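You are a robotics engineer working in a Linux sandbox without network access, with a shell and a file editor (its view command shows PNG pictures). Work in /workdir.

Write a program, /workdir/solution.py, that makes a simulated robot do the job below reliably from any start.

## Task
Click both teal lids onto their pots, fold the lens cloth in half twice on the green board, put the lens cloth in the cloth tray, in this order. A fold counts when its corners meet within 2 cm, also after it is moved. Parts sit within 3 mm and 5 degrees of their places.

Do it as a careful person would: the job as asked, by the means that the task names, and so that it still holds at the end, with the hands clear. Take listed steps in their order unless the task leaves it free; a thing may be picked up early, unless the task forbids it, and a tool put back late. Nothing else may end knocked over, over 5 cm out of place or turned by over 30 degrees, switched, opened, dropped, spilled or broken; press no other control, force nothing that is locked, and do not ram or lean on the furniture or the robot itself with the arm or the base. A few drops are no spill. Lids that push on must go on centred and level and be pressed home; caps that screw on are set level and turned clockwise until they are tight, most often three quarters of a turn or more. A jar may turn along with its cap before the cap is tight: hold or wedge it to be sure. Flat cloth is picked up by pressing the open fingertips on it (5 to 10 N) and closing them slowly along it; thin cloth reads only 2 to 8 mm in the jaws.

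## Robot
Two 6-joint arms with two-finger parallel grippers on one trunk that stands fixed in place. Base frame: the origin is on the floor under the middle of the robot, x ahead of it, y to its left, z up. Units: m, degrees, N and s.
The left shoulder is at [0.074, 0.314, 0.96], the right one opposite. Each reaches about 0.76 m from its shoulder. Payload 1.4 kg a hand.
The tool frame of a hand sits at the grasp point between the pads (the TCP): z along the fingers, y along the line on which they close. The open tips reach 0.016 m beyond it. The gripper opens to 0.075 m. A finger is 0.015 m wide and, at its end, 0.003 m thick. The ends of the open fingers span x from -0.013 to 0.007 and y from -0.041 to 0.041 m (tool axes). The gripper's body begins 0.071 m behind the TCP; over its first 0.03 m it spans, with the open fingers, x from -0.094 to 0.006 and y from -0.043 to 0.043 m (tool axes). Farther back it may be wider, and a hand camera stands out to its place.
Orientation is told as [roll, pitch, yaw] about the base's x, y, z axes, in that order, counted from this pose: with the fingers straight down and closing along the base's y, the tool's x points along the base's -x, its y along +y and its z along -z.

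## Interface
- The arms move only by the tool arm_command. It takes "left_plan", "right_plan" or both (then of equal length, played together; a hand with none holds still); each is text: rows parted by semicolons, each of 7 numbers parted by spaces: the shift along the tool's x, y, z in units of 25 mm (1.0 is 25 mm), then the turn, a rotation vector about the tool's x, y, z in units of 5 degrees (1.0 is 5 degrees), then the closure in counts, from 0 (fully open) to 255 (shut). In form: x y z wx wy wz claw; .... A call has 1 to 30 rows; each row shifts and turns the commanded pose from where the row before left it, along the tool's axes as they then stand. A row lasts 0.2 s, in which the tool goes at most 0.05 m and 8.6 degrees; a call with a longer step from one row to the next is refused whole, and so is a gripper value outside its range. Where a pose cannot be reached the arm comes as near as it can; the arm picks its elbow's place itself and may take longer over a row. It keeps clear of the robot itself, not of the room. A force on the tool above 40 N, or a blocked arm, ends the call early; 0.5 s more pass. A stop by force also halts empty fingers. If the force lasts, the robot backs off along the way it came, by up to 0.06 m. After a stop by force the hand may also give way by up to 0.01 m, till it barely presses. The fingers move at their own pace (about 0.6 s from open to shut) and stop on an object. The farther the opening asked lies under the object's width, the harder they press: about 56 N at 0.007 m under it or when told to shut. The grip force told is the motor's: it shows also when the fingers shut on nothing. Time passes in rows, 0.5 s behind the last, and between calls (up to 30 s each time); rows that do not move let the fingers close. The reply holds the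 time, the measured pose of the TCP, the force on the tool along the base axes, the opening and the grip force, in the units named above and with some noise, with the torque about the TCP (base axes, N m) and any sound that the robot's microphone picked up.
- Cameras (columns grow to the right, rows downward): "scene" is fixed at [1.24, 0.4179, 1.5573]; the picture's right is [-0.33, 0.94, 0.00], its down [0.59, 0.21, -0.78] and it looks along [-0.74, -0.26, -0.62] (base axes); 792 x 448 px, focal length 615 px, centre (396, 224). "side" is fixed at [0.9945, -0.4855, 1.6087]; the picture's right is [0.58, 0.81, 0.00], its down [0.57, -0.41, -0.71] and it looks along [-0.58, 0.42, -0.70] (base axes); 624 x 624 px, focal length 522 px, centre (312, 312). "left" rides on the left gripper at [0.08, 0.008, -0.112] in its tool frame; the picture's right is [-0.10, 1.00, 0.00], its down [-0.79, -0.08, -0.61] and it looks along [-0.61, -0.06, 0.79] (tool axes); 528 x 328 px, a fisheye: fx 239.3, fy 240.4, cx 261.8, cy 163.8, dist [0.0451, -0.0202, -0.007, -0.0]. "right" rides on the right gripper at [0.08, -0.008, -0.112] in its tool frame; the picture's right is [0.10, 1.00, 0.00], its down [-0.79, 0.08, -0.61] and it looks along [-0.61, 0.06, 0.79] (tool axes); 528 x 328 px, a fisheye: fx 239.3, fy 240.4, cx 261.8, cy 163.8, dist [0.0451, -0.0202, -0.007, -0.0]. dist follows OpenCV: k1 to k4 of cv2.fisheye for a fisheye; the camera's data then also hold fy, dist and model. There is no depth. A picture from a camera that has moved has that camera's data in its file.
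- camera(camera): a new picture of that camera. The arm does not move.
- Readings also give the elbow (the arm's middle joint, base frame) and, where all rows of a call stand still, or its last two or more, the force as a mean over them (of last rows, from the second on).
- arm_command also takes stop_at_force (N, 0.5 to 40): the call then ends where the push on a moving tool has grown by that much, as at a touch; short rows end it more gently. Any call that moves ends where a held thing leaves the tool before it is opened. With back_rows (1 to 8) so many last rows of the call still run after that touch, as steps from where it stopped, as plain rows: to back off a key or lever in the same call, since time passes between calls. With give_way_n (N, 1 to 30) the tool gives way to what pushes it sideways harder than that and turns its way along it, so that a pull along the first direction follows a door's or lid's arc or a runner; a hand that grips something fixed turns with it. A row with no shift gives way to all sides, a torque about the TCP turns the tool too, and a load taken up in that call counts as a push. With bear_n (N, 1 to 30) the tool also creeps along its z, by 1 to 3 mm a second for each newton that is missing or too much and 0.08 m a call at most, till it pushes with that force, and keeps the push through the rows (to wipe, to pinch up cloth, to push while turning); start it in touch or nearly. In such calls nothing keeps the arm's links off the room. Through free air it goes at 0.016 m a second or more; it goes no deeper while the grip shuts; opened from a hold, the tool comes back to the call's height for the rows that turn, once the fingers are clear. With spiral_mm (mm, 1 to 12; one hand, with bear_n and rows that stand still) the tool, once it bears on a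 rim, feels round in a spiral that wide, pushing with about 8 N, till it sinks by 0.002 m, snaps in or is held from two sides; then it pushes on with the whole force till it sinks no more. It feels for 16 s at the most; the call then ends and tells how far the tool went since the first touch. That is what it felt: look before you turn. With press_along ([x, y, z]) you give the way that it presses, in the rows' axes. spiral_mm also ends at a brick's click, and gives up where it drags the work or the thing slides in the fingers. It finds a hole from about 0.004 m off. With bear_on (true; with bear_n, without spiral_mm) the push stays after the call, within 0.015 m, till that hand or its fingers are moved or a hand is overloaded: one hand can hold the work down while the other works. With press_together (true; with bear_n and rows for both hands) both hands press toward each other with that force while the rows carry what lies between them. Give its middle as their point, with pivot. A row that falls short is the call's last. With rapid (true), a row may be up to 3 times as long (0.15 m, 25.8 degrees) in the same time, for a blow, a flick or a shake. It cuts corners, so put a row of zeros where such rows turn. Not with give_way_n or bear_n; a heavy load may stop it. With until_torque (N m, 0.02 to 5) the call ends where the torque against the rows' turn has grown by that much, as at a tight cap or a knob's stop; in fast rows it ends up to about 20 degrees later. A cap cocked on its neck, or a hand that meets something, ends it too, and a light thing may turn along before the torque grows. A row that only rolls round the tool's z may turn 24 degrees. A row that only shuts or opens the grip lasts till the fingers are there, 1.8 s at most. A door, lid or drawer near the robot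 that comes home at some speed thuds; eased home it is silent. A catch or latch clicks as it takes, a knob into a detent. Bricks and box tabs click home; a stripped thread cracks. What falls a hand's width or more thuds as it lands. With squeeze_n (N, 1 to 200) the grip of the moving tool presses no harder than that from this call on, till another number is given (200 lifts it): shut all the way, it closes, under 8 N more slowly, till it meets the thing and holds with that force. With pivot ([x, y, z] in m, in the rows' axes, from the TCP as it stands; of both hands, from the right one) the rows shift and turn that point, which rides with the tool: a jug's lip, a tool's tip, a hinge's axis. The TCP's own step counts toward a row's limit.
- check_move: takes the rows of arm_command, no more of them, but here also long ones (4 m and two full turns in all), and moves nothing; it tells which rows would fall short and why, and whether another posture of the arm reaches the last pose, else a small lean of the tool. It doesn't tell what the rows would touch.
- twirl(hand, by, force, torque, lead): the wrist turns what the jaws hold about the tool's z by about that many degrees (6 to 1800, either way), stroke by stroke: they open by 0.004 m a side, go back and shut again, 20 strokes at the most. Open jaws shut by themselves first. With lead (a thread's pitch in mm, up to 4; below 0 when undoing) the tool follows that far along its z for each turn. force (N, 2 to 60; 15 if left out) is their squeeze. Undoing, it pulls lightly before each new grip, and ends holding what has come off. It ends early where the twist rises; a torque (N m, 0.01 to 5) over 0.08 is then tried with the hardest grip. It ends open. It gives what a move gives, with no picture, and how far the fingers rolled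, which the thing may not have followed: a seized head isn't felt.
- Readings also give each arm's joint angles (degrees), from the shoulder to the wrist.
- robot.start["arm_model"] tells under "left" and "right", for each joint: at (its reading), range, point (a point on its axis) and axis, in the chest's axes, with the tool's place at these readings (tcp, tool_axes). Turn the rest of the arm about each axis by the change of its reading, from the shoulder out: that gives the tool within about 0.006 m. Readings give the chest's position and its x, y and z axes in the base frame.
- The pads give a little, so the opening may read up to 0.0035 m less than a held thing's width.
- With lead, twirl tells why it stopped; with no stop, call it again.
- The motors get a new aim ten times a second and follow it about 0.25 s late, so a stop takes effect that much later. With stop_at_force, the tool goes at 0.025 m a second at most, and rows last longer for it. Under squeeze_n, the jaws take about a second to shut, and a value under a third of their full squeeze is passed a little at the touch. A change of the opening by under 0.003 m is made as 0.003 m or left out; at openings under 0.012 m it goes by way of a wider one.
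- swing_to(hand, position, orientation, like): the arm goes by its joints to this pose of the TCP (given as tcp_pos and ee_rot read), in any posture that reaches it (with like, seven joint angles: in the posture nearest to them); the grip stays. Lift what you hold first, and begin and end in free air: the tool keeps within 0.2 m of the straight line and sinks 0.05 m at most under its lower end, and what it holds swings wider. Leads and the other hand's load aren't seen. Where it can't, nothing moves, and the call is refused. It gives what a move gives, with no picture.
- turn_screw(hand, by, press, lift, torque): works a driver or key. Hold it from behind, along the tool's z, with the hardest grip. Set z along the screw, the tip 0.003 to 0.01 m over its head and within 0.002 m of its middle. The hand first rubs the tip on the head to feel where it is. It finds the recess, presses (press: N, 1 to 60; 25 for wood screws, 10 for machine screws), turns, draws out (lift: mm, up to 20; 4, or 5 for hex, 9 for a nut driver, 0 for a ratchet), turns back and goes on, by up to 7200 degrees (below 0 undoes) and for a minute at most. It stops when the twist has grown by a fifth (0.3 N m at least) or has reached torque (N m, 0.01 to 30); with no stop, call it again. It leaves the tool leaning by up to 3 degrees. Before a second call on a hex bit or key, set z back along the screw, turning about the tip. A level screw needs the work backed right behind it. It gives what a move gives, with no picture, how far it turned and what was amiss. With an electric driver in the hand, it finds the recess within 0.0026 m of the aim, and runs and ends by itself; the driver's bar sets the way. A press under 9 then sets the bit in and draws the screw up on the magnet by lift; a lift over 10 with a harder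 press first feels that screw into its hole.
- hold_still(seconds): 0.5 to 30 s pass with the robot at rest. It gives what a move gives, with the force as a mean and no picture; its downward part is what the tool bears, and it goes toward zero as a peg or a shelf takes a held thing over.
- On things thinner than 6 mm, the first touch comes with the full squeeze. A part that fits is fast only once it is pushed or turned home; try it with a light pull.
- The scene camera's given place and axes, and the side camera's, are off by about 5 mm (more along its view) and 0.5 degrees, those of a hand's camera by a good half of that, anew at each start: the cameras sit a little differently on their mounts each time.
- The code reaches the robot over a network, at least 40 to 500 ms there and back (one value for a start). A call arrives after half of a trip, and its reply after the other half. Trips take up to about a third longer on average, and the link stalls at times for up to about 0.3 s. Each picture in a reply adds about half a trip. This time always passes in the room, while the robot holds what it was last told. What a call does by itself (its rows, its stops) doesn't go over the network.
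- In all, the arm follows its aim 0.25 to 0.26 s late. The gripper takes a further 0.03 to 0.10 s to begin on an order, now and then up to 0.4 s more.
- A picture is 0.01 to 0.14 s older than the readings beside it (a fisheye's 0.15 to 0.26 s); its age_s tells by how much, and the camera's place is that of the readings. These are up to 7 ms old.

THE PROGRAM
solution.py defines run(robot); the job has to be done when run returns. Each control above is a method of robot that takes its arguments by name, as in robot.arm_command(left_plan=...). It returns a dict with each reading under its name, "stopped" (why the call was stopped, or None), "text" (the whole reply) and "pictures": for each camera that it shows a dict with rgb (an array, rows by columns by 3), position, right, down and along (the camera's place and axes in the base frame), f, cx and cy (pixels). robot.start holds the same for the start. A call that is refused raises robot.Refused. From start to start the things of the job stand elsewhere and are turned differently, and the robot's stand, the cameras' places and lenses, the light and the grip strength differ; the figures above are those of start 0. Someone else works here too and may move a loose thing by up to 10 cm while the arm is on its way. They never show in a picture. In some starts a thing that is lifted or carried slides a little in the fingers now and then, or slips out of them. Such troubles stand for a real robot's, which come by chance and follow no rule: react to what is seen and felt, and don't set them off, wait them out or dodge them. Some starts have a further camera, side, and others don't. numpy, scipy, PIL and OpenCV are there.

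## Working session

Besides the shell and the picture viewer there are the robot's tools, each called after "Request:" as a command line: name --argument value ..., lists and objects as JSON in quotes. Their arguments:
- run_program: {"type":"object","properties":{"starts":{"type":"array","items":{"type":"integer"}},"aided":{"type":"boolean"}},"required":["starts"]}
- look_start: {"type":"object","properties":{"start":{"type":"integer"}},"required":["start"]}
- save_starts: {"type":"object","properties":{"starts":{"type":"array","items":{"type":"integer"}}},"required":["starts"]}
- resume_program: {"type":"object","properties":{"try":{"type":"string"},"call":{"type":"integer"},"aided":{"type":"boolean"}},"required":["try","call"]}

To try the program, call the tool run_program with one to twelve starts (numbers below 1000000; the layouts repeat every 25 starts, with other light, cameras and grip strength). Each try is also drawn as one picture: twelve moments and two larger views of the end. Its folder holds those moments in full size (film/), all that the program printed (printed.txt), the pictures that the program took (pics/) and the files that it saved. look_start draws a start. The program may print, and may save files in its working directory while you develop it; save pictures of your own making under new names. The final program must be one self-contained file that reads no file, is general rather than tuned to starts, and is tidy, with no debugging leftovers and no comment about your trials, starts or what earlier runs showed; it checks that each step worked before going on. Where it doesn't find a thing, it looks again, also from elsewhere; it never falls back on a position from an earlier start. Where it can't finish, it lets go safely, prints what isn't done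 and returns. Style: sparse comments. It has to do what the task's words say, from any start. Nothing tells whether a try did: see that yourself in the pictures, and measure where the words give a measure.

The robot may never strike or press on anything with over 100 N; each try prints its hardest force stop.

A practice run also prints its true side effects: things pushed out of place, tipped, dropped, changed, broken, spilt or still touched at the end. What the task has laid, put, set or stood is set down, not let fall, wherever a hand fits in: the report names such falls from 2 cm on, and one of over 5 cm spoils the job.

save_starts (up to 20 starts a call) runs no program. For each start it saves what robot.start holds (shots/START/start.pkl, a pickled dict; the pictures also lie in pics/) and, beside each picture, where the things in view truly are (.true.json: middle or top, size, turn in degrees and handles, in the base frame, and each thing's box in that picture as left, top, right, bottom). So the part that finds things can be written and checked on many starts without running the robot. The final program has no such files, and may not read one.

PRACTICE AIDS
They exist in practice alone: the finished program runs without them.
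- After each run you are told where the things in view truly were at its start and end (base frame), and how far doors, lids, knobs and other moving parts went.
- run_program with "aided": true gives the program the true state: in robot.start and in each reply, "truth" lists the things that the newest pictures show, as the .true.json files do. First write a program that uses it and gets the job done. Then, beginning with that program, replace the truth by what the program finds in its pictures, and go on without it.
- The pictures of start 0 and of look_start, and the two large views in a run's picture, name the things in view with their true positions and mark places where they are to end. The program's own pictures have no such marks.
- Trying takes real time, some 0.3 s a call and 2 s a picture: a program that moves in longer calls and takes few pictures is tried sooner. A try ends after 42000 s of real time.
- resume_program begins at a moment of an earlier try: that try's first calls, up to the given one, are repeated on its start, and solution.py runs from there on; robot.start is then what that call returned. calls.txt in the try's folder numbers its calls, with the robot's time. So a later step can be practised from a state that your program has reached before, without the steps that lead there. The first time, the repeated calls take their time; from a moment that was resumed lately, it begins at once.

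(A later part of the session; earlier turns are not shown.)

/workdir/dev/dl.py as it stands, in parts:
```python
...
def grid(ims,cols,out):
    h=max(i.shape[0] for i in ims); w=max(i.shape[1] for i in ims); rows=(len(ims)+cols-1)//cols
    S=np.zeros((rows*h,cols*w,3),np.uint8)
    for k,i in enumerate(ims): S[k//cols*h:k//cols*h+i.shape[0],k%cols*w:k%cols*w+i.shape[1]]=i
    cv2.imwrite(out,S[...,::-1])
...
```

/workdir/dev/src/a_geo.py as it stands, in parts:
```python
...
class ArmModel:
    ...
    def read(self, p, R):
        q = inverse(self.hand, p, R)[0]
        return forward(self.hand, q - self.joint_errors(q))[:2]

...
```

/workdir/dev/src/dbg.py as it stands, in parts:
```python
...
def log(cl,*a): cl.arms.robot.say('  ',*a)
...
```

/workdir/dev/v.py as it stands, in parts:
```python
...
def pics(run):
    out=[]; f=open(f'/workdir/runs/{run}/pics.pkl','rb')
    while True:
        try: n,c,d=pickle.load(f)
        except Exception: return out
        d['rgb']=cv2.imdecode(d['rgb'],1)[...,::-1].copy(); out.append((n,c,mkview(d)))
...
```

```bash
cd /workdir/dev && cat src/e_q.py | cut -c1-260; echo ------; grep -n "^def \|^class \|^    def " src/e_q_old.py src/f_old*.py | cut -c1-160
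```

```text
def true_box(cl):
    snap(cl.arms,'scene'); c=np.array(cloth_truth(cl.arms.robot)['own_corners'])[:,:2]; k=np.argsort(c[:,1]); r,l=c[k[:2]].mean(0),c[k[2:]].mean(0); w=unit(l-r); o=-across(w)
    b=Board((l+r)/2-o*.079,bearing(o)); return b
def edge_near(cl,h,point,out,reach=.04):
    cloth,bare=cloth_map(cl.arms.look(h),cl.board); d=TOP.xy[opened(cloth,1)&(cv2.dilate(opened(bare,1).astype(np.uint8),disc(1))>0)]-point
    off=d@toward(out); off=off[(np.abs(d@across(toward(out)))<reach)&(np.abs(off)<.025)]
    return np.median(off)+.001 if len(off)>5 else 0.
def seen_box(cl):
    S=cl.see(); b=Box(S.rim,cl.board.yaw); print('box',mm(2*b.half),'at',mm(cl.board.local(b.centre)),'yaw',round(b.yaw-cl.board.yaw,1),'fill',round(S.area/4/b.half.prod(),2)); return b
def ask(cl,G,w=.04):
    arms=cl.arms; plans={}
    for h,gs in G.items():
        p,R=arms.asked[h]; rows=[]
        for g in gs:
            P,Q=arms.models[h].read(*g[:2]); rows.append(' '.join(f'{v:.4f}' for v in np.r_[R.T@(P-p)/.025,np.degrees(rot_log(R.T@Q))/5])+f' {round(255*(1-(g[2] if len(g)>2 else w)/FULL_WIDTH))}'); p,R=P,Q
        plans[h+'_plan']=';'.join(rows)
    return arms.robot.check_move(**plans)
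def shut(arms,hands,force=7):
    for rows in(5,1,1):
        arms.press({h:-force*UP for h in hands},pace=2)
        if not arms.grip({h:0. for h in hands},rows,squeeze_n=200): break
    arms.press({h:0 for h in hands},pace=4,rest=0)
    for h in hands: arms.asked[h]=arms.reading(h)
def saddle(cl,b,P,end=.13,H=.18,pull=.004,tilts=(38,22),low=.01):
    arms=cl.arms; X=at(toward(b.yaw),0); Y=at(toward(b.yaw+90),0); R={h:aim(b.yaw,t) for h,t in zip(HANDS,tilts)}; far=end-1.3*H
    def V(pts,**k): return arms.move({h:[touching(at(P[h],BOARD_Z)+y*Y+z*UP+s*X*pull/2,R[h]) for y,z in pts] for h,s in(('left',-1),('right',1))},**{'step':.03,**k})
    V([(0,.04)],step=.015,rest=1); snap(arms,'scene'); V([(0,.11),(-.02,.19),(far,H+.01),(far,H)],rest=3); snap(arms,'scene','side')
    for ts in((.25,.5),(.75,1)): V([(far+(end-far)*t,H+(low-H)*t) for t in ts],rest=1); snap(arms,'scene')
    note(cl,'quarter','side'); arms.grip({h:.018 for h in HANDS},3); V([(end+.04,.025),(end+.04,.09)],step=.025); arms.park(*HANDS); note(cl,'quarter','scene','side'); seen_box(cl)

def toe(arms,h):
    p,R=arms.pose(h); return p+R@(TIP+vec(.01,0,0))
def edge_from(cl,h,out,pics=True):
    arms=cl.arms; v=arms.look(h); pics and _shots.append((arms.robot.n,h,v)); O=at(toward(out),0); A=at(toward(out+90),0); t=np.arange(-.025,.035,.00025)
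    level=hues(v.smooth(.6))[0]; P=toe(arms,h)+np.arange(-.01,.0101,.002)[:,None,None]*A+t[:,None]*O; g=v.sample(level,v.pixel(P))
    lo,hi=np.median(g[:,:12]),np.median(g[:,-12:]); return np.median(t[np.cumsum(g-(lo+hi)/2,1).argmin(1)])
def land(cl,h,p,R,force=3):
    arms=cl.arms; ab=lambda r:touching(p+r*UP,R)
    arms.go(h,ab(.008),step=.012); arms.settle({h:ab(.007)},.0008,3); arms.go(h,ab(0),step=.005); arms.press({h:-force*UP}); return toe(arms,h)
def rise(cl,h,r=.009):
    arms=cl.arms; arms.press({h:0},pace=4,rest=0); arms.asked[h]=arms.reading(h); p,R=arms.pose(h); arms.go(h,(p+r*UP,R),step=.01)
def under(cl,b,strip=.007,inset=.003,tilt=22,w=.04,off=0):
    arms=cl.arms; h='right'; R=aim(b.yaw,tilt); X=at(toward(b.yaw),0); E=at(b.place((.079,off)),BOARD_Z+.004); z=np.zeros(3)
    arms.swing({h:(*touching(E-.012*X+.09*UP,R),w)}); arms.go(h,touching(E-.012*X+.02*UP,R)); T=land(cl,h,E-.012*X,R); e0=edge_from(cl,h,b.yaw); print('top',mm(T-E),'edge',mm(e0),end=' '); sent=0
    for _ in range(8):
        arms.send({h:[(arms.asked[h][1].T@(-X*.0025),z,w)]*2}); sent+=.005; moved=(T-toe(arms,h))@X
        if moved<.003: continue
        e=edge_from(cl,h,b.yaw); print((mm(moved),mm(e)),end='')
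        if e-e0>strip-.003: break
    G=toe(arms,h)+X*(e+.003-inset)-.002*UP; arms.send({h:[(arms.asked[h][1].T@(X*(sent-moved)*.4),z,w)]*2}); rise(cl,h)
    T=land(cl,h,G,R); print(' strip',mm(T-G),'edge',mm(edge_from(cl,h,b.yaw)),end=' '); shut(arms,[h]); print(f'[{arms.robot.n}] shut',mm(toe(arms,h)-G),arms.width(h)); snap(arms,h)
    return toe(arms,h)
def centre(cl,b,inset=.004,tilt=38,w=.04,off=0,yaw=0):
    arms=cl.arms; h='left'; R=aim(b.yaw+yaw,tilt); X=at(toward(b.yaw),0); Y=at(toward(b.yaw+90),0); E=at(b.place((-.079,off)),BOARD_Z+.004)
    arms.swing({h:(*touching(E+.07*UP+.1*Y,R),w)}); arms.go(h,touching(E+.008*X+.025*UP,R)); T=land(cl,h,E+.008*X,R); e=edge_from(cl,h,b.yaw+180); print('crease',mm(T-E),mm(e),end=' ')
    if abs(e-inset)>.002: rise(cl,h); T=land(cl,h,T-X*(e-inset),R); print(mm(edge_from(cl,h,b.yaw+180)),end=' ')
    shut(arms,[h]); print(f'[{arms.robot.n}] shut',mm(toe(arms,h)-T),arms.width(h)); snap(arms,h)
    return toe(arms,h)
def corners(cl,t,b=None):
    c=np.array(cloth_truth(cl.arms.robot)['own_corners']); print(t,mm(c-c.mean(0)),'z',mm(c[:,2].mean()-BOARD_Z))
def tent(cl,b,P,end=(.03,.1),H=.2,tilt=22,turn=0,way=90,low=.012,run=.26,pics=1):
    arms=cl.arms; h='right'; D=at(toward(b.yaw+turn+way),0); G=cl.spot(*end,0); P=at(P,BOARD_Z); L=lambda p,t=turn:leaning(h,p,b.yaw+t,tilt)
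    arms.go(h,L(P+.04*UP,0),step=.015,rest=1); snap(arms,'scene'); X=at(toward(b.yaw),0)
    arms.go(h,L(P+.11*UP-.02*X,0),L(P+.21*UP-.05*X,0),L(G-run*D+(H+.01)*UP),L(G-run*D+H*UP),step=.03,rest=3); snap(arms,'scene','side'); corners(cl,'hang')
    for ts in((.25,.5),(.75,1)): arms.go(h,*[L(G-run*(1-t)*D+UP*(H+(low-H)*t)) for t in ts],step=.03,rest=1); snap(arms,'scene')
    note(cl,'quarter'); arms.grip({h:.018},3); arms.go(h,L(G+.03*D+.025*UP),L(G+.03*D+.09*UP),step=.025); arms.park(h); note(cl,'quarter','scene','side'); seen_box(cl)
def edge_line(cl,h,out,pics=True,drop=0):
    arms=cl.arms; v=arms.look(h); pics and _shots.append((arms.robot.n,h,v)); O=at(toward(out),0); A=at(toward(out+90),0); t=np.arange(-.02,.035,.00025); s=np.r_[-.06:-.034:.004,-.012:.0121:.004,.036:.061:.004]
    level=hues(v.smooth(.6))[0]; g=v.sample(level,v.pixel(toe(arms,h)-drop*UP+s[:,None,None]*A+t[:,None]*O))
    lo,hi=np.median(g[:,:12]),np.median(g[:,-12:]); e=t[np.cumsum(g-(lo+hi)/2,1).argmin(1)]; k=np.median([(e[j]-e[i])/(s[j]-s[i]) for i in range(len(s)) for j in range(i+3,len(s))])
    return np.median((e-k*s)[np.abs(s)<.02]),-np.degrees(k)
def stair(cl,b,drag=.01,x=-.02,tilt=22,w=.06):
    arms=cl.arms; h='right'; R=aim(b.yaw,tilt); X=at(toward(b.yaw),0); E=at(b.place((x,0)),BOARD_Z+.005); z=np.zeros(3)
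    arms.swing({h:(*touching(E+.09*UP,R),w)}); arms.go(h,touching(E+.02*UP,R)); T=land(cl,h,E,R); sent=moved=0
    for _ in range(8):
        s=np.clip(drag-moved,.002,.005); arms.send({h:[(arms.asked[h][1].T@(-X*s/2),z,w)]*2}); sent+=s; moved=(T-toe(arms,h))@X
        if moved>drag-.001: break
    arms.send({h:[(arms.asked[h][1].T@(X*(sent-moved)*.4),z,w)]*2}); rise(cl,h,.015); snap(arms,'scene'); print('dragged',mm(moved),end=' '); corners(cl,'')
def strip(cl,b,inset=.0035,tilt=22,w=.04,off=0):
    arms=cl.arms; h='right'; yaw=b.yaw; X=at(toward(yaw),0); G=at(b.place((.079-.008,off)),BOARD_Z+.005); arms.go(h,(*touching(G+.012*UP,aim(yaw,tilt)),w))
    for i in range(4):
        T=land(cl,h,G,aim(yaw,tilt)); e,k=edge_line(cl,h,yaw,drop=0 if i else .0015); print(f'e{e*1000:.1f} k{k:.1f} z{mm(T[2]-BOARD_Z)}',end=' ')
        if i and abs(e-inset)<.0012 and abs(k)<2.5: break
        rise(cl,h,.007); G=T+X*(e-inset); yaw+=k
    shut(arms,[h]); print(f'[{arms.robot.n}] shut',mm(toe(arms,h)-T),arms.width(h)); snap(arms,h); corners(cl,'held'); return toe(arms,h)
def at_crease(cl,b,h='right',inset=.004,tilt=10,w=.045,off=0,force=8):
    arms=cl.arms; R=aim(b.yaw,tilt); X=at(toward(b.yaw),0); E=at(b.place((-.079,off)),BOARD_Z+.005)
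    arms.swing({h:(*touching(E+.09*UP,R),w)}); arms.go(h,touching(E+.012*X+.025*UP,R)); T=land(cl,h,E+.012*X,R); e,k=edge_line(cl,h,b.yaw+180); print('crease',mm(T-E),mm(e),round(k),end=' ')
    if abs(e-inset)>.004: rise(cl,h,.012); T=land(cl,h,T-X*(e-inset),R); print(mm(edge_line(cl,h,b.yaw+180)[0]),end=' ')
    shut(arms,[h],force); print(f'[{arms.robot.n}] shut',mm(toe(arms,h)-T),arms.width(h)); snap(arms,h,'side'); corners(cl,'held'); return toe(arms,h)
def tent_c(cl,b,P,h='right',end=(-.1,.1),H=.2,tilt=10,pitch=0,low=.012,run=.26,back=0):
    arms=cl.arms; D=at(toward(b.yaw+90),0); G=cl.spot(*end,0); P=at(P,BOARD_Z); L=lambda p,t=pitch:leaning(h,p,b.yaw,tilt+t); X=at(toward(b.yaw),0)
    arms.go(h,L(P+.05*UP-back*X,0),step=.015,rest=1); snap(arms,'scene'); arms.go(h,L(P+.11*UP+(.02-back)*X,0),step=.02,rest=1); snap(arms,'scene')
    arms.go(h,L(P+.21*UP+(.04-back)*X),step=.025,rest=2); snap(arms,'scene'); arms.go(h,L(G-run*D+(H+.01)*UP),L(G-run*D+H*UP),step=.03,rest=3); snap(arms,'scene','side'); corners(cl,'hang')
    for ts in((.25,.5),(.75,1)): arms.go(h,*[L(G-run*(1-t)*D+UP*(H+(low-H)*t)) for t in ts],step=.03,rest=1); snap(arms,'scene')
    note(cl,'quarter'); arms.grip({h:.018},3); arms.go(h,L(G+.03*D+.025*UP),L(G+.03*D+.09*UP),step=.025); arms.park(h); note(cl,'quarter','scene','side'); seen_box(cl)
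def diamond(cl,b,P,h='right',end=(-.05,.13),H=.245,tilt=30,pitch=45,low=.012,run=.31,pull=0,shake=0,pics=1):
    arms=cl.arms; D=at(toward(b.yaw+90),0); G=cl.spot(*end,0); P=at(P,BOARD_Z); L=lambda p,t=pitch:leaning(h,p,b.yaw,tilt-t); X=at(toward(b.yaw),0); S=lambda *c:pics and snap(arms,*c)
    up=lambda z:L(P+z*UP+X*(1-pull)*(.16-np.sqrt(.16**2-min(z,.113)**2)),pitch/45*np.degrees(np.arcsin(min(z,.113)/.16)))
    arms.go(h,up(.03),up(.07),up(.11),step=.015,rest=1); S('scene'); arms.go(h,up(.16),step=.02,rest=1); S('scene')
    arms.go(h,up(H+.01),step=.025,rest=3); S('scene','side'); corners(cl,'up'); top=G-run*D+H*UP
    arms.go(h,L(top+.01*UP),*[L(top+UP*z) for z in(.05,.01)*shake],L(top),step=.03,rest=3); snap(arms,'scene','side'); corners(cl,'hang')
    for ts in((.25,.5),(.75,1)): arms.go(h,*[L(G-run*(1-t)*D+UP*(H+(low-H)*t)) for t in ts],step=.03,rest=1); S('scene')
    arms.grip({h:.018},3); arms.go(h,L(G+.03*D+.025*UP),L(G+.03*D+.09*UP),step=.025); arms.park(h); note(cl,'quarter','scene','side'); seen_box(cl)
def prime(cl,b,P,h='right',tilt=10,up=.04,w=.03):
    arms=cl.arms; P=at(P,BOARD_Z); R=aim(b.yaw,tilt)
    if up: arms.go(h,touching(P+up*UP,R),step=.015,rest=1); snap(arms,'scene'); arms.go(h,touching(P+.008*UP,R),step=.015)
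    arms.grip({h:w},2); arms.go(h,touching(P+.07*UP,R),step=.02,rest=1); snap(arms,'scene'); corners(cl,'primed')
def on_ridge(cl,b,P,h='right',tilt=22,inset=.012,w=.055,force=0,high=.006,twist=0):
    arms=cl.arms; R=aim(b.yaw+twist,tilt); G=at(P[:2]+toward(b.yaw)*(.158-inset),BOARD_Z)
    arms.go(h,(*touching(G+.07*UP,R),w),touching(G+.03*UP,R),rest=1); snap(arms,h); arms.settle({h:touching(G+.025*UP,R)},.001,2); arms.go(h,touching(G+high*UP,R),step=.008,rest=1); snap(arms,h)
    if force: shut(arms,[h],force)
    else: arms.grip({h:0.},5,squeeze_n=200)
    print(f'[{arms.robot.n}] ridge',mm(toe(arms,h)-G),arms.width(h)); snap(arms,h); corners(cl,'held'); return toe(arms,h)
def crease(cl,b,h='right',inset=.005,tilt=3,w=.045,off=0,force=8):
    arms=cl.arms; R=aim(b.yaw,tilt); X=at(toward(b.yaw),0); E=at(b.place((-.079,off)),BOARD_Z+.005); G=E+.008*X; toe_on=lambda p:p+(R@vec(min(0.01,-R[2,0]*.07)-.01,0,0))
    arms.swing({h:(*touching(E+.09*UP,R),w)})
    for k in range(3):
        arms.go(h,(*touching(toe_on(G)+.02*UP,R),w))
        for i in range(3):
            T=land(cl,h,toe_on(G),R); e,_=edge_line(cl,h,b.yaw+180); print('crease',mm(T-E),mm(e),end=' ')
            if abs(e-inset)<.0022: break
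            rise(cl,h,.012); G=at(T-X*(e-inset),G[2])
        shut(arms,[h],force); print(f'[{arms.robot.n}] shut',mm(toe(arms,h)-T),arms.width(h))
        if cl.holds(h): break
        arms.grip({h:w}); rise(cl,h,.02); inset+=.003
    snap(arms,h); corners(cl,'held'); return toe(arms,h)
def straddle(cl,b,P,h='right',tilt=10,inset=.06,w=.04,stages=((.021,.015),(.011,0))):
    arms=cl.arms; R=aim(b.yaw,tilt); G=at(P[:2]+toward(b.yaw)*(.158-inset),BOARD_Z)
    arms.go(h,(*touching(G+.07*UP,R),w),touching(G+.04*UP,R),rest=1); arms.settle({h:touching(G+.035*UP,R)},.001,2)
    for z,o in stages:
        arms.go(h,touching(G+z*UP,R),step=.006,rest=1); arms.grip({h:o},3,squeeze_n=200); snap(arms,h); corners(cl,f'[{arms.robot.n}] {mm(toe(arms,h)-G)} w{arms.width(h)}')
    return toe(arms,h)
def lay2(cl,b,P,h='right',end=(-.01,.1),H=.19,tilt=10,run=.25,low=.012,roll=0,back=.03,w=.018,pics=1):
    arms=cl.arms; D=at(toward(b.yaw+90),0); X=at(toward(b.yaw),0); G=cl.spot(*end,0); P=at(P,BOARD_Z); S=lambda *c:pics and snap(arms,*c)
    L=lambda p,r=0:with_tip_at(p,rot_exp(-X*np.radians(r))@leaning(h,p,b.yaw,tilt)[1])
    arms.go(h,L(P+.04*UP),L(P+.11*UP),L(P+(H+.01)*UP),L(G-run*D+(H+.01)*UP),L(G-run*D+H*UP),step=.03,rest=3); S('scene','side'); corners(cl,'hang')
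    for ts in((.25,.5),(.75,1)): arms.go(h,*[L(G-run*(1-t)*D+UP*(H+(low-H)*t),roll*t) for t in ts],step=.03,rest=1); S('scene')
    corners(cl,'laid'); arms.grip({h:w},3); out=-L(G,roll)[1][:,2]; arms.go(h,L(G+low*UP+.04*out,roll),step=.012); arms.go(h,L(G+low*UP+.04*out+.06*UP,roll/2)); arms.park(h); note(cl,'quarter','scene','side'); seen_box(cl)
def scoop(cl,T,force=12,pre=.005,gain=.8,pics=True,gap=.012,last=.014,steps=3):
    """T: hand -> (edge point, outward bearing, inner, yaw, tilt)"""
    arms=cl.arms; O={h:at(toward(t[1]),0) for h,t in T.items()}; Rs={h:aim(t[3],t[4]) for h,t in T.items()}
    C={h:Rs[h][:,1]*np.sign(Rs[h][:,1]@O[h]) for h in T}; W={h:(t[2]+gap)/(C[h]@O[h]) for h,t in T.items()}
    I={h:at(t[0],BOARD_Z)-O[h]*t[2] for h,t in T.items()}; ab=lambda r:{h:touching(I[h]+C[h]*W[h]/2+r*UP,Rs[h]) for h in T}
    print('leeway',{h:round(leeway(h,*p)) for h,p in ab(0).items()},end=' ')
    arms.swing({h:(*p,W[h]) for h,p in ab(.09).items()}); arms.move({h:[p] for h,p in ab(.02).items()},rest=2)
    for h,t in T.items(): d=edge_near(cl,h,t[0],t[1]); I[h]=I[h]+O[h]*d; print('edge',mm(d),end=' ')
    arms.move({h:[p] for h,p in ab(.016).items()}); arms.settle(ab(.014),.0015,2); arms.move({h:[p] for h,p in ab(.003).items()},step=.008); arms.press({h:-force*UP for h in T},pace=2)
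    inn=lambda h:arms.tip(h)@C[h]-arms.width(h)/2; i0={h:inn(h) for h in T}; z=np.zeros(3); log=[mm(arms.pose(h)[0]-ab(0)[h][0]) for h in T]
    arms.send({h:[(arms.asked[h][1].T@(-C[h]*pre),z,W[h])] for h in T})
    if pics: snap(arms,*T)
    for ws in zip(*[list(np.linspace(W[h],last,steps+1)[1:])+[0] for h in T]):
        rows={}
        for h,w in zip(T,ws): s=(arms.opening[h]-w)/2+gain*np.clip(inn(h)-i0[h],-.005,.005); rows[h]=[(arms.asked[h][1].T@(-C[h]*s),z,arms.opening[h]),(z,z,w)]
        st=arms.send(rows,squeeze_n=200)
        if st: log.append('stop'); arms.press({h:-force*UP for h in T},pace=2)
    if st: arms.grip({h:0 for h in T})
    print(f'[{arms.robot.n}] scoop',log,[(mm(inn(h)-i0[h]),arms.width(h)) for h in T])
    if pics: snap(arms,*T)
    arms.press({h:0 for h in T},pace=4,rest=0)
    for h in T: arms.asked[h]=arms.reading(h)
    return {h:at(arms.tip(h),BOARD_Z) for h in T}
def true_tray(cl):
    t=[t for t in _json.load(open(f'/workdir/shots/{run_key()}/pics/000_scene.true.json'))['things'] if t['name']=='cloth tray' and 'centre' in t][0]; return Tray(t['centre'][:2],wrap(t['yaw'],90))
def to_tray(cl,b,P,tray,h='left',H=.19,tilt=15,run=.25,low=.012,roll=32,w=.014,end=.06,dx=0):
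    arms=cl.arms; D=at(toward(tray.yaw+90),0); X=at(toward(tray.yaw),0); G=at(tray.place((dx,end)),.754); P=at(P,BOARD_Z)
    L=lambda p,r=0,y=tray.yaw:with_tip_at(p,rot_exp(-X*np.radians(r))@leaning(h,p,y,tilt)[1])
    arms.go(h,L(P+.04*UP,0,b.yaw),L(P+.11*UP-.02*D,0,b.yaw),L(P+.26*UP-.05*D,0,b.yaw),step=.03,rest=2); snap(arms,'scene'); corners(cl,'hang')
    arms.go(h,L(G-run*D+.27*UP),L(G-run*D+(H+.016)*UP),step=.03,rest=3); snap(arms,'scene'); corners(cl,'hang')
    for ts in((.25,.5),(.75,1)): arms.go(h,*[L(G-run*(1-t)*D+UP*(H+.016+(low-H-.016)*t),roll*t) for t in ts],step=.03,rest=1); snap(arms,'scene')
    corners(cl,'laid'); arms.grip({h:w},3); out=-L(G,roll)[1][:,2]; arms.go(h,L(G+low*UP+.04*out,roll),step=.012); arms.go(h,L(G+low*UP+.04*out+.06*UP,roll/2)); arms.park(h); note(cl,'tray','scene'); print(mm(tray.local(cloth_truth(arms.robot)['own_corners']))
------
src/e_q_old.py:1:def true_box(cl):
src/e_q_old.py:4:def edge_near(cl,h,point,out,reach=.04):
src/e_q_old.py:8:def scoop(cl,T,force=12,pre=.005,gain=.8,pics=True,gap=.012,last=.014,steps=3):
src/e_q_old.py:31:def vee(cl,pts,span,yaws,tilt=38,**k):
src/e_q_old.py:37:def mline(P): return (P['left']+P['right'])/2,bearing(P['left']-P['right'])%360,norm(P['left']-P['right'])
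src/e_q_old.py:38:def orbit(cl,inner=.024,linner=.022,turn=-90,end=-.13,pull=.002,off=0):
src/e_q_old.py:46:def ends(cl,inner=.024,linner=.022,near=.016):
src/e_q_old.py:50:def direct(cl,pull=.002,near=.016,high=.125,land=.016,**k):
src/e_q_old.py:55:def slay(cl,pull=.002,near=.02,**k):
src/e_q_old.py:62:def seen_box(cl):
src/e_q_old.py:64:def rehang(cl,h='right',side=1,go=1,end=.1,inner=.034,tilt=15,H=.18,x=-.05,shake=0,opening=.03,roll=0,pics=1):
src/e_q_old.py:74:def ridge(cl,h,xy,yaw,tilt,width=.045,force=10):
src/e_q_old.py:81:def mid2(cl,turn=-90,twist=0,off=0,inner=.036,inset=.008,pull=.006,H=.18,lw=.045):
src/e_q_old.py:85:    def V(pts,**k):
src/e_q_old.py:94:def rl(h,p,yaw,roll,tilt):
src/e_q_old.py:97:def flip3(cl,h='right',end=1,x=.035,high=.12,tilt=15,land=.03,roll=45,inner=.036,low=.014,sweep=(.02,-.045)):
src/e_q_old.py:104:def slay1(cl,h='right',x=.02,tilt=15,inner=.036,land=.032):
src/e_q_old.py:112:def faces(cl,b,roll=56,w=.024,x=0,path=((.005,.001),(.009,.008),(.011,.016),(.022,.018)),pics=True):
src/e_q_old.py:116:    def say(t,g): print(f'[{arms.robot.n}]',t,'off',mm(arms.pose(h)[0]-g[0]),'w',arms.width(h),end=' | '); pics and snap(arms,h)
src/e_q_old.py:123:def flip(cl,b,P,roll=56,end_roll=-45,x=0,land=.018,low=.014,high=.135,stops=(2,4,6,8)):
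src/e_q_old.py:129:def hard(cl,forces=(20,32),tilt=20):
src/e_q_old.py:135:def rolled(p,yaw,tilt,roll,axis=None):
src/e_q_old.py:137:def ask(cl,G,w=.04):
src/e_q_old.py:145:def scan(cl):
src/e_q_old.py:156:def shut(arms,hands,force=7):
src/e_q_old.py:162:def under(cl,b,drag=.012,inset=.004,tilt=25,w=.04,off=0,pics=True):
src/e_q_old.py:172:def centre(cl,b,inset=.005,tilt=38,w=.04,off=0,yaw=0,pics=True):
src/e_q_old.py:177:def saddle(cl,b,P,end=.13,H=.18,pull=.004,tilts=(38,25),low=.01):
src/e_q_old.py:179:    def V(pts,**k): return arms.move({h:[touching(at(P[h],BOARD_Z)+y*Y+z*UP+s*X*pull/2,R[h]) for y,z in pts] for h,s in(('left',-1),('right',
src/e_q_old.py:183:def scan(cl):
src/e_q_old.py:185:    def ok(l,r,d):
src/e_q_old.py:197:def scan(cl):
src/e_q_old.py:199:    def ok(l,r,d):
src/f_old.py:5:def leaning(hand, p, yaw):
src/f_old.py:13:def touching(p, R):
src/f_old.py:18:def pinch_aim(hand, p, ridge, turn=0.0):
src/f_old.py:31:class Slip(Trouble):
src/f_old.py:35:class Cloth:
src/f_old.py:40:    def __init__(self, arms, board):
src/f_old.py:44:    def see(self):
src/f_old.py:48:    def spot(self, x, y, height):
src/f_old.py:51:    def holds(self, hand):
src/f_old.py:54:    def pinch(self, targets, width=0.04, force=7):
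src/f_old.py:84:    def check(self):
src/f_old.py:88:    def carry(self, paths, step=0.03, rest=0):
src/f_old.py:94:    def carry_taut(self, path, span, **options):
src/f_old.py:99:    def let_go(self, *hands):
src/f_old.py:108:    def pinch_edge(self, shape):
src/f_old.py:118:    def trail(self):
src/f_old.py:139:    def lay(self, span, length, end):
src/f_old.py:151:    def span(self):
src/f_old.py:154:    def spread(self):
src/f_old.py:171:    def halve(self):
src/f_old2.py:5:def leaning(hand, p, yaw, tilt=0.0):
src/f_old2.py:13:def touching(p, R):
src/f_old2.py:18:def level_grip(hand, xy, ridges, turn=0.0, least_tilt=0.0):
src/f_old2.py:31:class Slip(Trouble):
src/f_old2.py:35:class Cloth:
src/f_old2.py:38:    def __init__(self, arms, board):
src/f_old2.py:43:    def see(self):
src/f_old2.py:47:    def see_closely(self, hand="left"):
src/f_old2.py:54:    def was_moved(self):
src/f_old2.py:58:    def spot(self, x, y, height):
src/f_old2.py:61:    def holds(self, hand):
src/f_old2.py:64:    def check(self, stopped=None):
src/f_old2.py:68:    def pinch(self, grips, pulls, width=0.04, force=7, keep_tilt=False):
src/f_old2.py:94:    def pull(self, hand):
src/f_old2.py:97:    def pose(self, hand, p, pull):
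src/f_old2.py:101:    def carry(self, paths, step=0.03, rest=0):
src/f_old2.py:106:    def taut(self, path, span):
src/f_old2.py:111:    def let_go(self, *hands, back=(0, 0), width=0.03):
src/f_old2.py:121:    def line(self):
src/f_old2.py:126:    def lay(self, length, end, stretch=0.008, side=0.0):
src/f_old2.py:139:    def pinch_corner(self, hand, tip, pull, later):
src/f_old2.py:144:    def pinch_edge(self, shape):
src/f_old2.py:155:    def trail(self):
src/f_old2.py:175:    def spread(self):
src/f_old2.py:192:    def far_corners(self, shape):
src/f_old2.py:197:    def halve(self):
src/f_old2.py:213:    def quarter(self, box):
src/f_old3.py:5:class Slip(Trouble):
src/f_old3.py:9:def leaning(hand, p, yaw, tilt=0.0):
src/f_old3.py:17:def touching(p, R):
src/f_old3.py:22:def least_tilt(hand, xy, yaw, least=0.0):
src/f_old3.py:29:def level_grip(hand, xy, ridges, turn=0.0):
src/f_old3.py:41:class Handling:
src/f_old3.py:44:    def __init__(self, arms, board):
src/f_old3.py:49:    def see(self, hand=None):
src/f_old3.py:59:    def see_again(self, hand):
src/f_old3.py:62:    def spot(self, x, y, height):
src/f_old3.py:65:    def holds(self, hand):
src/f_old3.py:68:    def check(self, stopped=None):
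src/f_old3.py:72:    def toe(self, hand):
src/f_old3.py:76:    def shut(self, hands, force):
src/f_old3.py:86:    def pinch(self, grips, marks, pulls, width=0.04):
src/f_old3.py:115:    def pull(self, hand):
src/f_old3.py:118:    def pose(self, hand, p, pull):
src/f_old3.py:121:    def carry(self, paths, step=0.03, rest=0):
src/f_old3.py:126:    def let_go(self, *hands, back=(0, 0), width=0.03):
src/f_old3.py:136:    def set_down(self):
src/f_old3.py:155:    def lay(self, length, end, stretch=0.008):
src/f_old3.py:171:    def drape(self, hand, yaw, end, end_yaw, clear):
src/f_old3.py:196:class Cloth(Handling):
src/f_old3.py:199:    def run(self, tries=8):
src/f_old3.py:215:    def pinch_corner(self, hand, tip, pull, later):
src/f_old3.py:220:    def pinch_edge(self, tip):
src/f_old3.py:229:    def trail(self, length):
src/f_old3.py:248:    def spread(self):
src/f_old3.py:271:    def halve(self):
src/f_old3.py:290:    def edge_gap(self, hand, out):
src/f_old3.py:298:    def land(self, hand, p, R):
src/f_old3.py:305:    def pinch_crease(self, hand, box):
src/f_old3.py:327:    def quarter(self):
src/f_old3.py:363:    def scoop(self, box):
src/f_old3.py:384:    def put_away(self):
src/f_old4.py:5:class Slip(Trouble):
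src/f_old4.py:9:def leaning(hand, p, yaw, tilt=0.0):
src/f_old4.py:17:def touching(p, R):
src/f_old4.py:22:def least_tilt(hand, xy, yaw, least=0.0):
src/f_old4.py:29:def level_grip(hand, xy, ridges, turn=0.0):
src/f_old4.py:41:class Handling:
src/f_old4.py:44:    def __init__(self, arms, board, pots=()):
src/f_old4.py:50:    def see(self, hand=None):
src/f_old4.py:60:    def see_again(self, hand):
src/f_old4.py:63:    def spot(self, x, y, height):
src/f_old4.py:66:    def holds(self, hand):
src/f_old4.py:69:    def check(self, stopped=None):
src/f_old4.py:73:    def toe(self, hand):
src/f_old4.py:77:    def shut(self, hands, force):
src/f_old4.py:87:    def footing(self, shape, xy, yaw, width, margin):
src/f_old4.py:97:    def pinch(self, grips, marks, pulls, width=0.04):
src/f_old4.py:127:    def pull(self, hand):
src/f_old4.py:130:    def pose(self, hand, p, pull):
src/f_old4.py:133:    def carry(self, paths, step=0.03, rest=0):
src/f_old4.py:138:    def let_go(self, *hands, back=(0, 0), width=0.03):
src/f_old4.py:149:    def set_down(self):
src/f_old4.py:168:    def lay(self, length, end, span):
src/f_old4.py:185:    def span(self):
src/f_old4.py:188:    def drape(self, hand, yaw, end, end_yaw, clear):
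src/f_old4.py:213:class Cloth(Handling):
src/f_old4.py:216:    def run(self, tries=12):
src/f_old4.py:233:    def pinch_corner(self, hand, tip, pull, later):
src/f_old4.py:238:    def pinch_edge(self, tip):
src/f_old4.py:250:    def trail(self, length, taker):
src/f_old4.py:269:    def first_tip(self, hand):
src/f_old4.py:279:    def fetch(self):
src/f_old4.py:286:    def far_corners(self):
src/f_old4.py:292:    def spread(self):
src/f_old4.py:324:    def halve(self):
src/f_old4.py:341:    def edge_gap(self, hand, out):
src/f_old4.py:349:    def land(self, hand, p, R):
src/f_old4.py:356:    def pinch_crease(self, hand, box):
src/f_old4.py:378:    def quarter(self):
src/f_old4.py:413:    def scoop(self, box):
src/f_old4.py:434:    def put_away(self):
```

```bash
cd /workdir; ls runs | sed 's/_start.*//' | sort | uniq -c | awk '{printf "%s:%s ",$2,$1}'; echo; tail -n 1 runs/080_start4/log.jsonl | python3 -c "
import json,sys
d=json.loads(sys.stdin.read())
for t in d['truth']: print(t)
"; cat runs/080_start4/notes.txt | cut -c1-250; cat runs/081_start4/notes.txt | cut -c1-250; nproc; free -g | head -2; python3 -c "import mujoco" 
```

```text
003:1 004:3 005:3 006:1 007:1 008:4 009:1 010:1 011:1 012:1 013:1 014:3 015:2 016:1 017:1 018:1 019:1 020:1 021:1 022:4 023:3 024:1 025:1 026:1 027:1 028:1 029:1 030:1 031:1 032:1 033:1 034:1 035:1 036:1 037:1 038:1 039:1 040:4 041:4 042:1 043:1 044:1 045:1 046:1 047:1 048:1 049:1 050:1 051:1 052:1 053:1 054:1 055:1 056:1 057:1 058:1 059:1 060:1 061:1 062:1 063:1 064:1 065:1 066:1 067:1 068:1 069:1 070:1 071:1 072:1 073:1 074:1 075:1 076:1 077:1 078:1 079:1 080:1 081:1 082:12 083:2 084:2 085:12 086:12 
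{'name': 'lens cloth', 'centre': [0.404, -0.151, 0.767], 'corners': [[0.498, -0.202, 0.763], [0.456, -0.055, 0.773], [0.308, -0.1, 0.777], [0.351, -0.228, 0.776]], 'top_z': 0.8, 'own_corners': [[0.483, -0.206, 0.763], [0.489, -0.208, 0.764], [0.498, -0.202, 0.763], [0.492, -0.203, 0.765]], 'lies_open': 0.26}
{'name': 'teal lid', 'centre': [0.382, 0.276, 0.756], 'size': [0.052, 0.052, 0.013], 'yaw': -100.0, 'tilt': 0, 'foot_top_z': [0.75, 0.763]}
{'name': 'teal lid', 'centre': [0.393, 0.153, 0.756], 'size': [0.052, 0.052, 0.013], 'yaw': -74.0, 'tilt': 0, 'foot_top_z': [0.75, 0.763]}
{'name': 'lens pad holder', 'centre': [0.509, 0.213, 0.774], 'size': [0.14, 0.06, 0.048], 'yaw': 112.0, 'tilt': 0, 'foot_top_z': [0.75, 0.798]}
{'name': 'green board', 'centre': [0.468, -0.102, 0.756], 'size': [0.36, 0.34, 0.012], 'yaw': -84.0, 'tilt': 0, 'foot_top_z': [0.75, 0.762]}
{'name': 'cloth tray', 'centre': [0.385, 0.45, 0.76], 'size': [0.23, 0.23, 0.02], 'yaw': -92.0, 'tilt': 0, 'foot_top_z': [0.75, 0.77]}
2
               total        used        free      shared  buff/cache   available
Mem:               3           0           3           0           0           3cat: runs/080_start4/notes.txt: No such file or directory
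cat: runs/081_start4/notes.txt: No such file or directory
```

```bash
cd /workdir/dev && python3 st.py 'half|primed|straddle|crease|hang|laid|quarter|tray|scoop' 86 | cut -c1-220; W=.5 PX=420 python3 v.py crop 5 300 86_24:199-300 86_3:102-140 && python3 -c "
from PIL import Image; print(Image.open('s1.png').size)"
```

```text
86_3 [102] t200 half box[163, 311] at[-22, 1] yaw-0 rag7 wx[168, 163] wy[316, 308] pairs [-2, -8, -1] [-1, -2, 0] span 312 open 0.49 top 13
86_3 [114] t215    crease gap 4.8 [-1, -1, 0]
86_3 [124] t226    crease gap 4.0 [0, -1, 0]
86_3 [127] t232    crease w 0.0017
86_3 [132] t239 primed pairs [-4, -4, 1] [4, -8, -1] span 273 open 0.41 top 38
86_3 [141] t252 straddle [0, 1, 11] pairs [-4, -4, 1] [4, -8, -1] span 273 open 0.41 top 38 r:w0.0
86_24 [199] t378 half box[160, 338] at[-57, 20] yaw-2 rag5 wx[162, 162] wy[340, 332] pairs [-1, -4, -4] [-1, -6, 0] span 315 open 0.5 top 10
86_24 [209] t389    crease gap 6.0 [1, 0, -1]
86_24 [217] t396    crease gap 0.5 [-2, 0, -1]
86_24 [227] t406    crease gap 2.0 [-1, 0, -2]
86_24 [232] t418    crease w 0.0018
86_24 [237] t425 primed pairs [-1, 0, 3] [0, -9, -1] span 281 open 0.4 top 37
86_24 [246] t437 straddle [0, -1, 12] pairs [4, -5, 2] [-1, -5, 0] span 270 open 0.39 top 37 r:w0.0025
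86_24 [248] t441 hang GAP 36 rel [[-1, -12], [0, -12], [14, 15], [-13, 8]] open 0.1 top 202 r:w0.0024
86_24 [250] t445 laid roll 16 GAP 24 rel [[5, -6], [8, 5], [-2, 11], [-11, -9]] open 0.25 top 34 r:w0.0024
86_24 [260] t461 quarter box[160, 166] at[-79, 30] yaw19 rag4 wx[158, 163] wy[167, 162] GAP 23 rel [[5, -6], [8, 4], [-2, 11], [-11, -9]] open 0.26 top 34
86_24 [279] t492 scoop [20, -29, 47] GAP 25 rel [[5, -7], [7, 7], [-2, 11], [-11, -10]] open 0.24 top 39 l:w0.002
86_24 [281] t498 hang GAP 40 rel [[-9, -12], [5, -10], [16, 19], [-11, 3]] open 0.08 top 161 l:w0.0019
86_24 [283] t501 laid roll 32 GAP 27 rel [[-9, -9], [0, 8], [13, 3], [-4, -1]] open 0.21 top 47 l:w0.002
86_24 [291] t519 tray box[145, 186] at[-83, 543] yaw-9 rag12 wx[132, 157] wy[171, 186] in tray [-17, 7] GAP 27 rel [[-10, -9], [1, 8], [14, 2], [-5, -2]] open 0.22 top 43
(1500, 1200)
```

View /workdir/dev/s1.png

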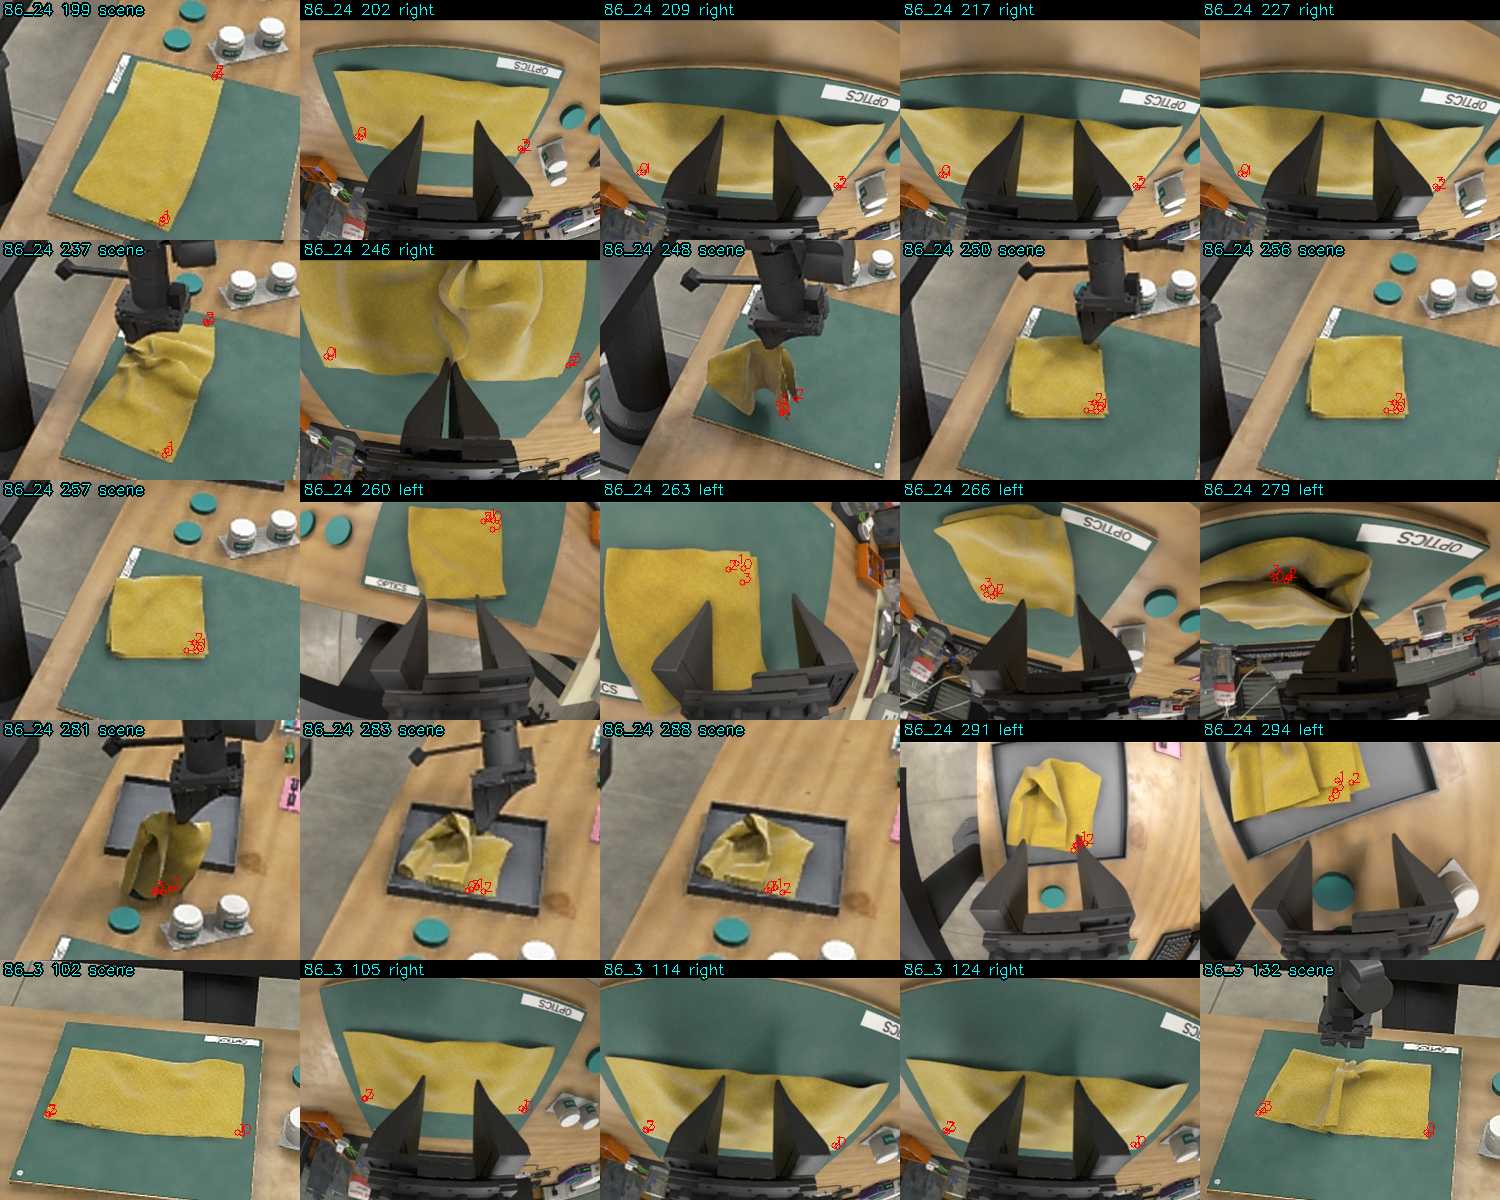

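```bash
cd /workdir/dev && cat dl.py | head -40; cat > t40.py <<'E'
exec(open('v.py').read().split("if __name__")[0])
P={n:v for n,c,v in pics('086_start24')}
ims=[]
for n in(260,263,294):
    v=P[n]; im=v.rgb
    ims.append(cv2.resize(im,None,fx=1.5,fy=1.5,interpolation=cv2.INTER_CUBIC))
    g=np.log(cv2.GaussianBlur(im.astype(np.float32).sum(-1),(0,0),.8)+10); g=g-cv2.GaussianBlur(g,(0,0),6)
    ims.append(cv2.resize(np.dstack([np.clip(128+g*1500,0,255).astype(np.uint8)]*3),None,fx=1.5,fy=1.5,interpolation=cv2.INTER_CUBIC))
grid(ims,2,'s1.png')
E
python3 t40.py
```

```text
import json,glob,os,pickle,sys
for _f in os.environ.get('MODS','a_geo b_robot').split(): exec(open(f'/workdir/dev/src/{_f}.py').read())
np.set_printoptions(suppress=True,linewidth=200)
def loadpic(f):
    d=json.load(open(f[:-4]+'.json')); d['rgb']=cv2.imread(f)[...,::-1].copy(); return d
def start(s): return pickle.load(open(f'/workdir/shots/{s}/start.pkl','rb'))
def truth(s,n): return [t for t in json.load(open(f'/workdir/shots/{s}/pics/000_scene.true.json'))['things'] if t['name']==n and 'centre' in t]
def mkview(d):
    v=View.__new__(View); v.__dict__.update(d); return v
def snaps(run): return [(n,c,mkview(d)) for n,c,d in pickle.load(open(f'/workdir/runs/{run}/snaps.pkl','rb'))]
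def grid(ims,cols,out):
    h=max(i.shape[0] for i in ims); w=max(i.shape[1] for i in ims); rows=(len(ims)+cols-1)//cols
    S=np.zeros((rows*h,cols*w,3),np.uint8)
    for k,i in enumerate(ims): S[k//cols*h:k//cols*h+i.shape[0],k%cols*w:k%cols*w+i.shape[1]]=i
    cv2.imwrite(out,S[...,::-1])
def label(im,t):
    im=np.ascontiguousarray(im).copy(); cv2.putText(im,str(t),(3,14),0,0.5,(0,0,0),3); cv2.putText(im,str(t),(3,14),0,0.5,(0,255,255),1); return im
def mm(v): return np.round(np.asarray(v)*1000).astype(int).tolist()
class Replay:
    def __init__(s,run,st):
        s.start=start(st); s.files=sorted(f for f in glob.glob(f'/workdir/runs/{run}/pics/*.png') if not os.path.basename(f).startswith('000')); s.i=0
        s.last=s.start
    def camera(s,camera):
        f=s.files[s.i]; s.i+=1; assert camera in f,(camera,f); return {'pictures':{camera:loadpic(f)}}
    def arm_command(s,**k): return s.start
def topimg(v,m,half,z=.757,cell=.001):
    P=Plan(np.asarray(m)-half,np.asarray(m)+half,cell); im,ok=P.draw(v,v.rgb,z); im=np.ascontiguousarray((im*ok[...,None].astype(np.uint8))[::-1,::-1].transpose(1,0,2))
    def px(p): i=P.index(np.asarray(p)[...,:2]); return np.round(np.stack([im.shape[1]-1-i[...,1],im.shape[0]-1-i[...,0]],-1)).astype(np.int32)
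    return im,px
```

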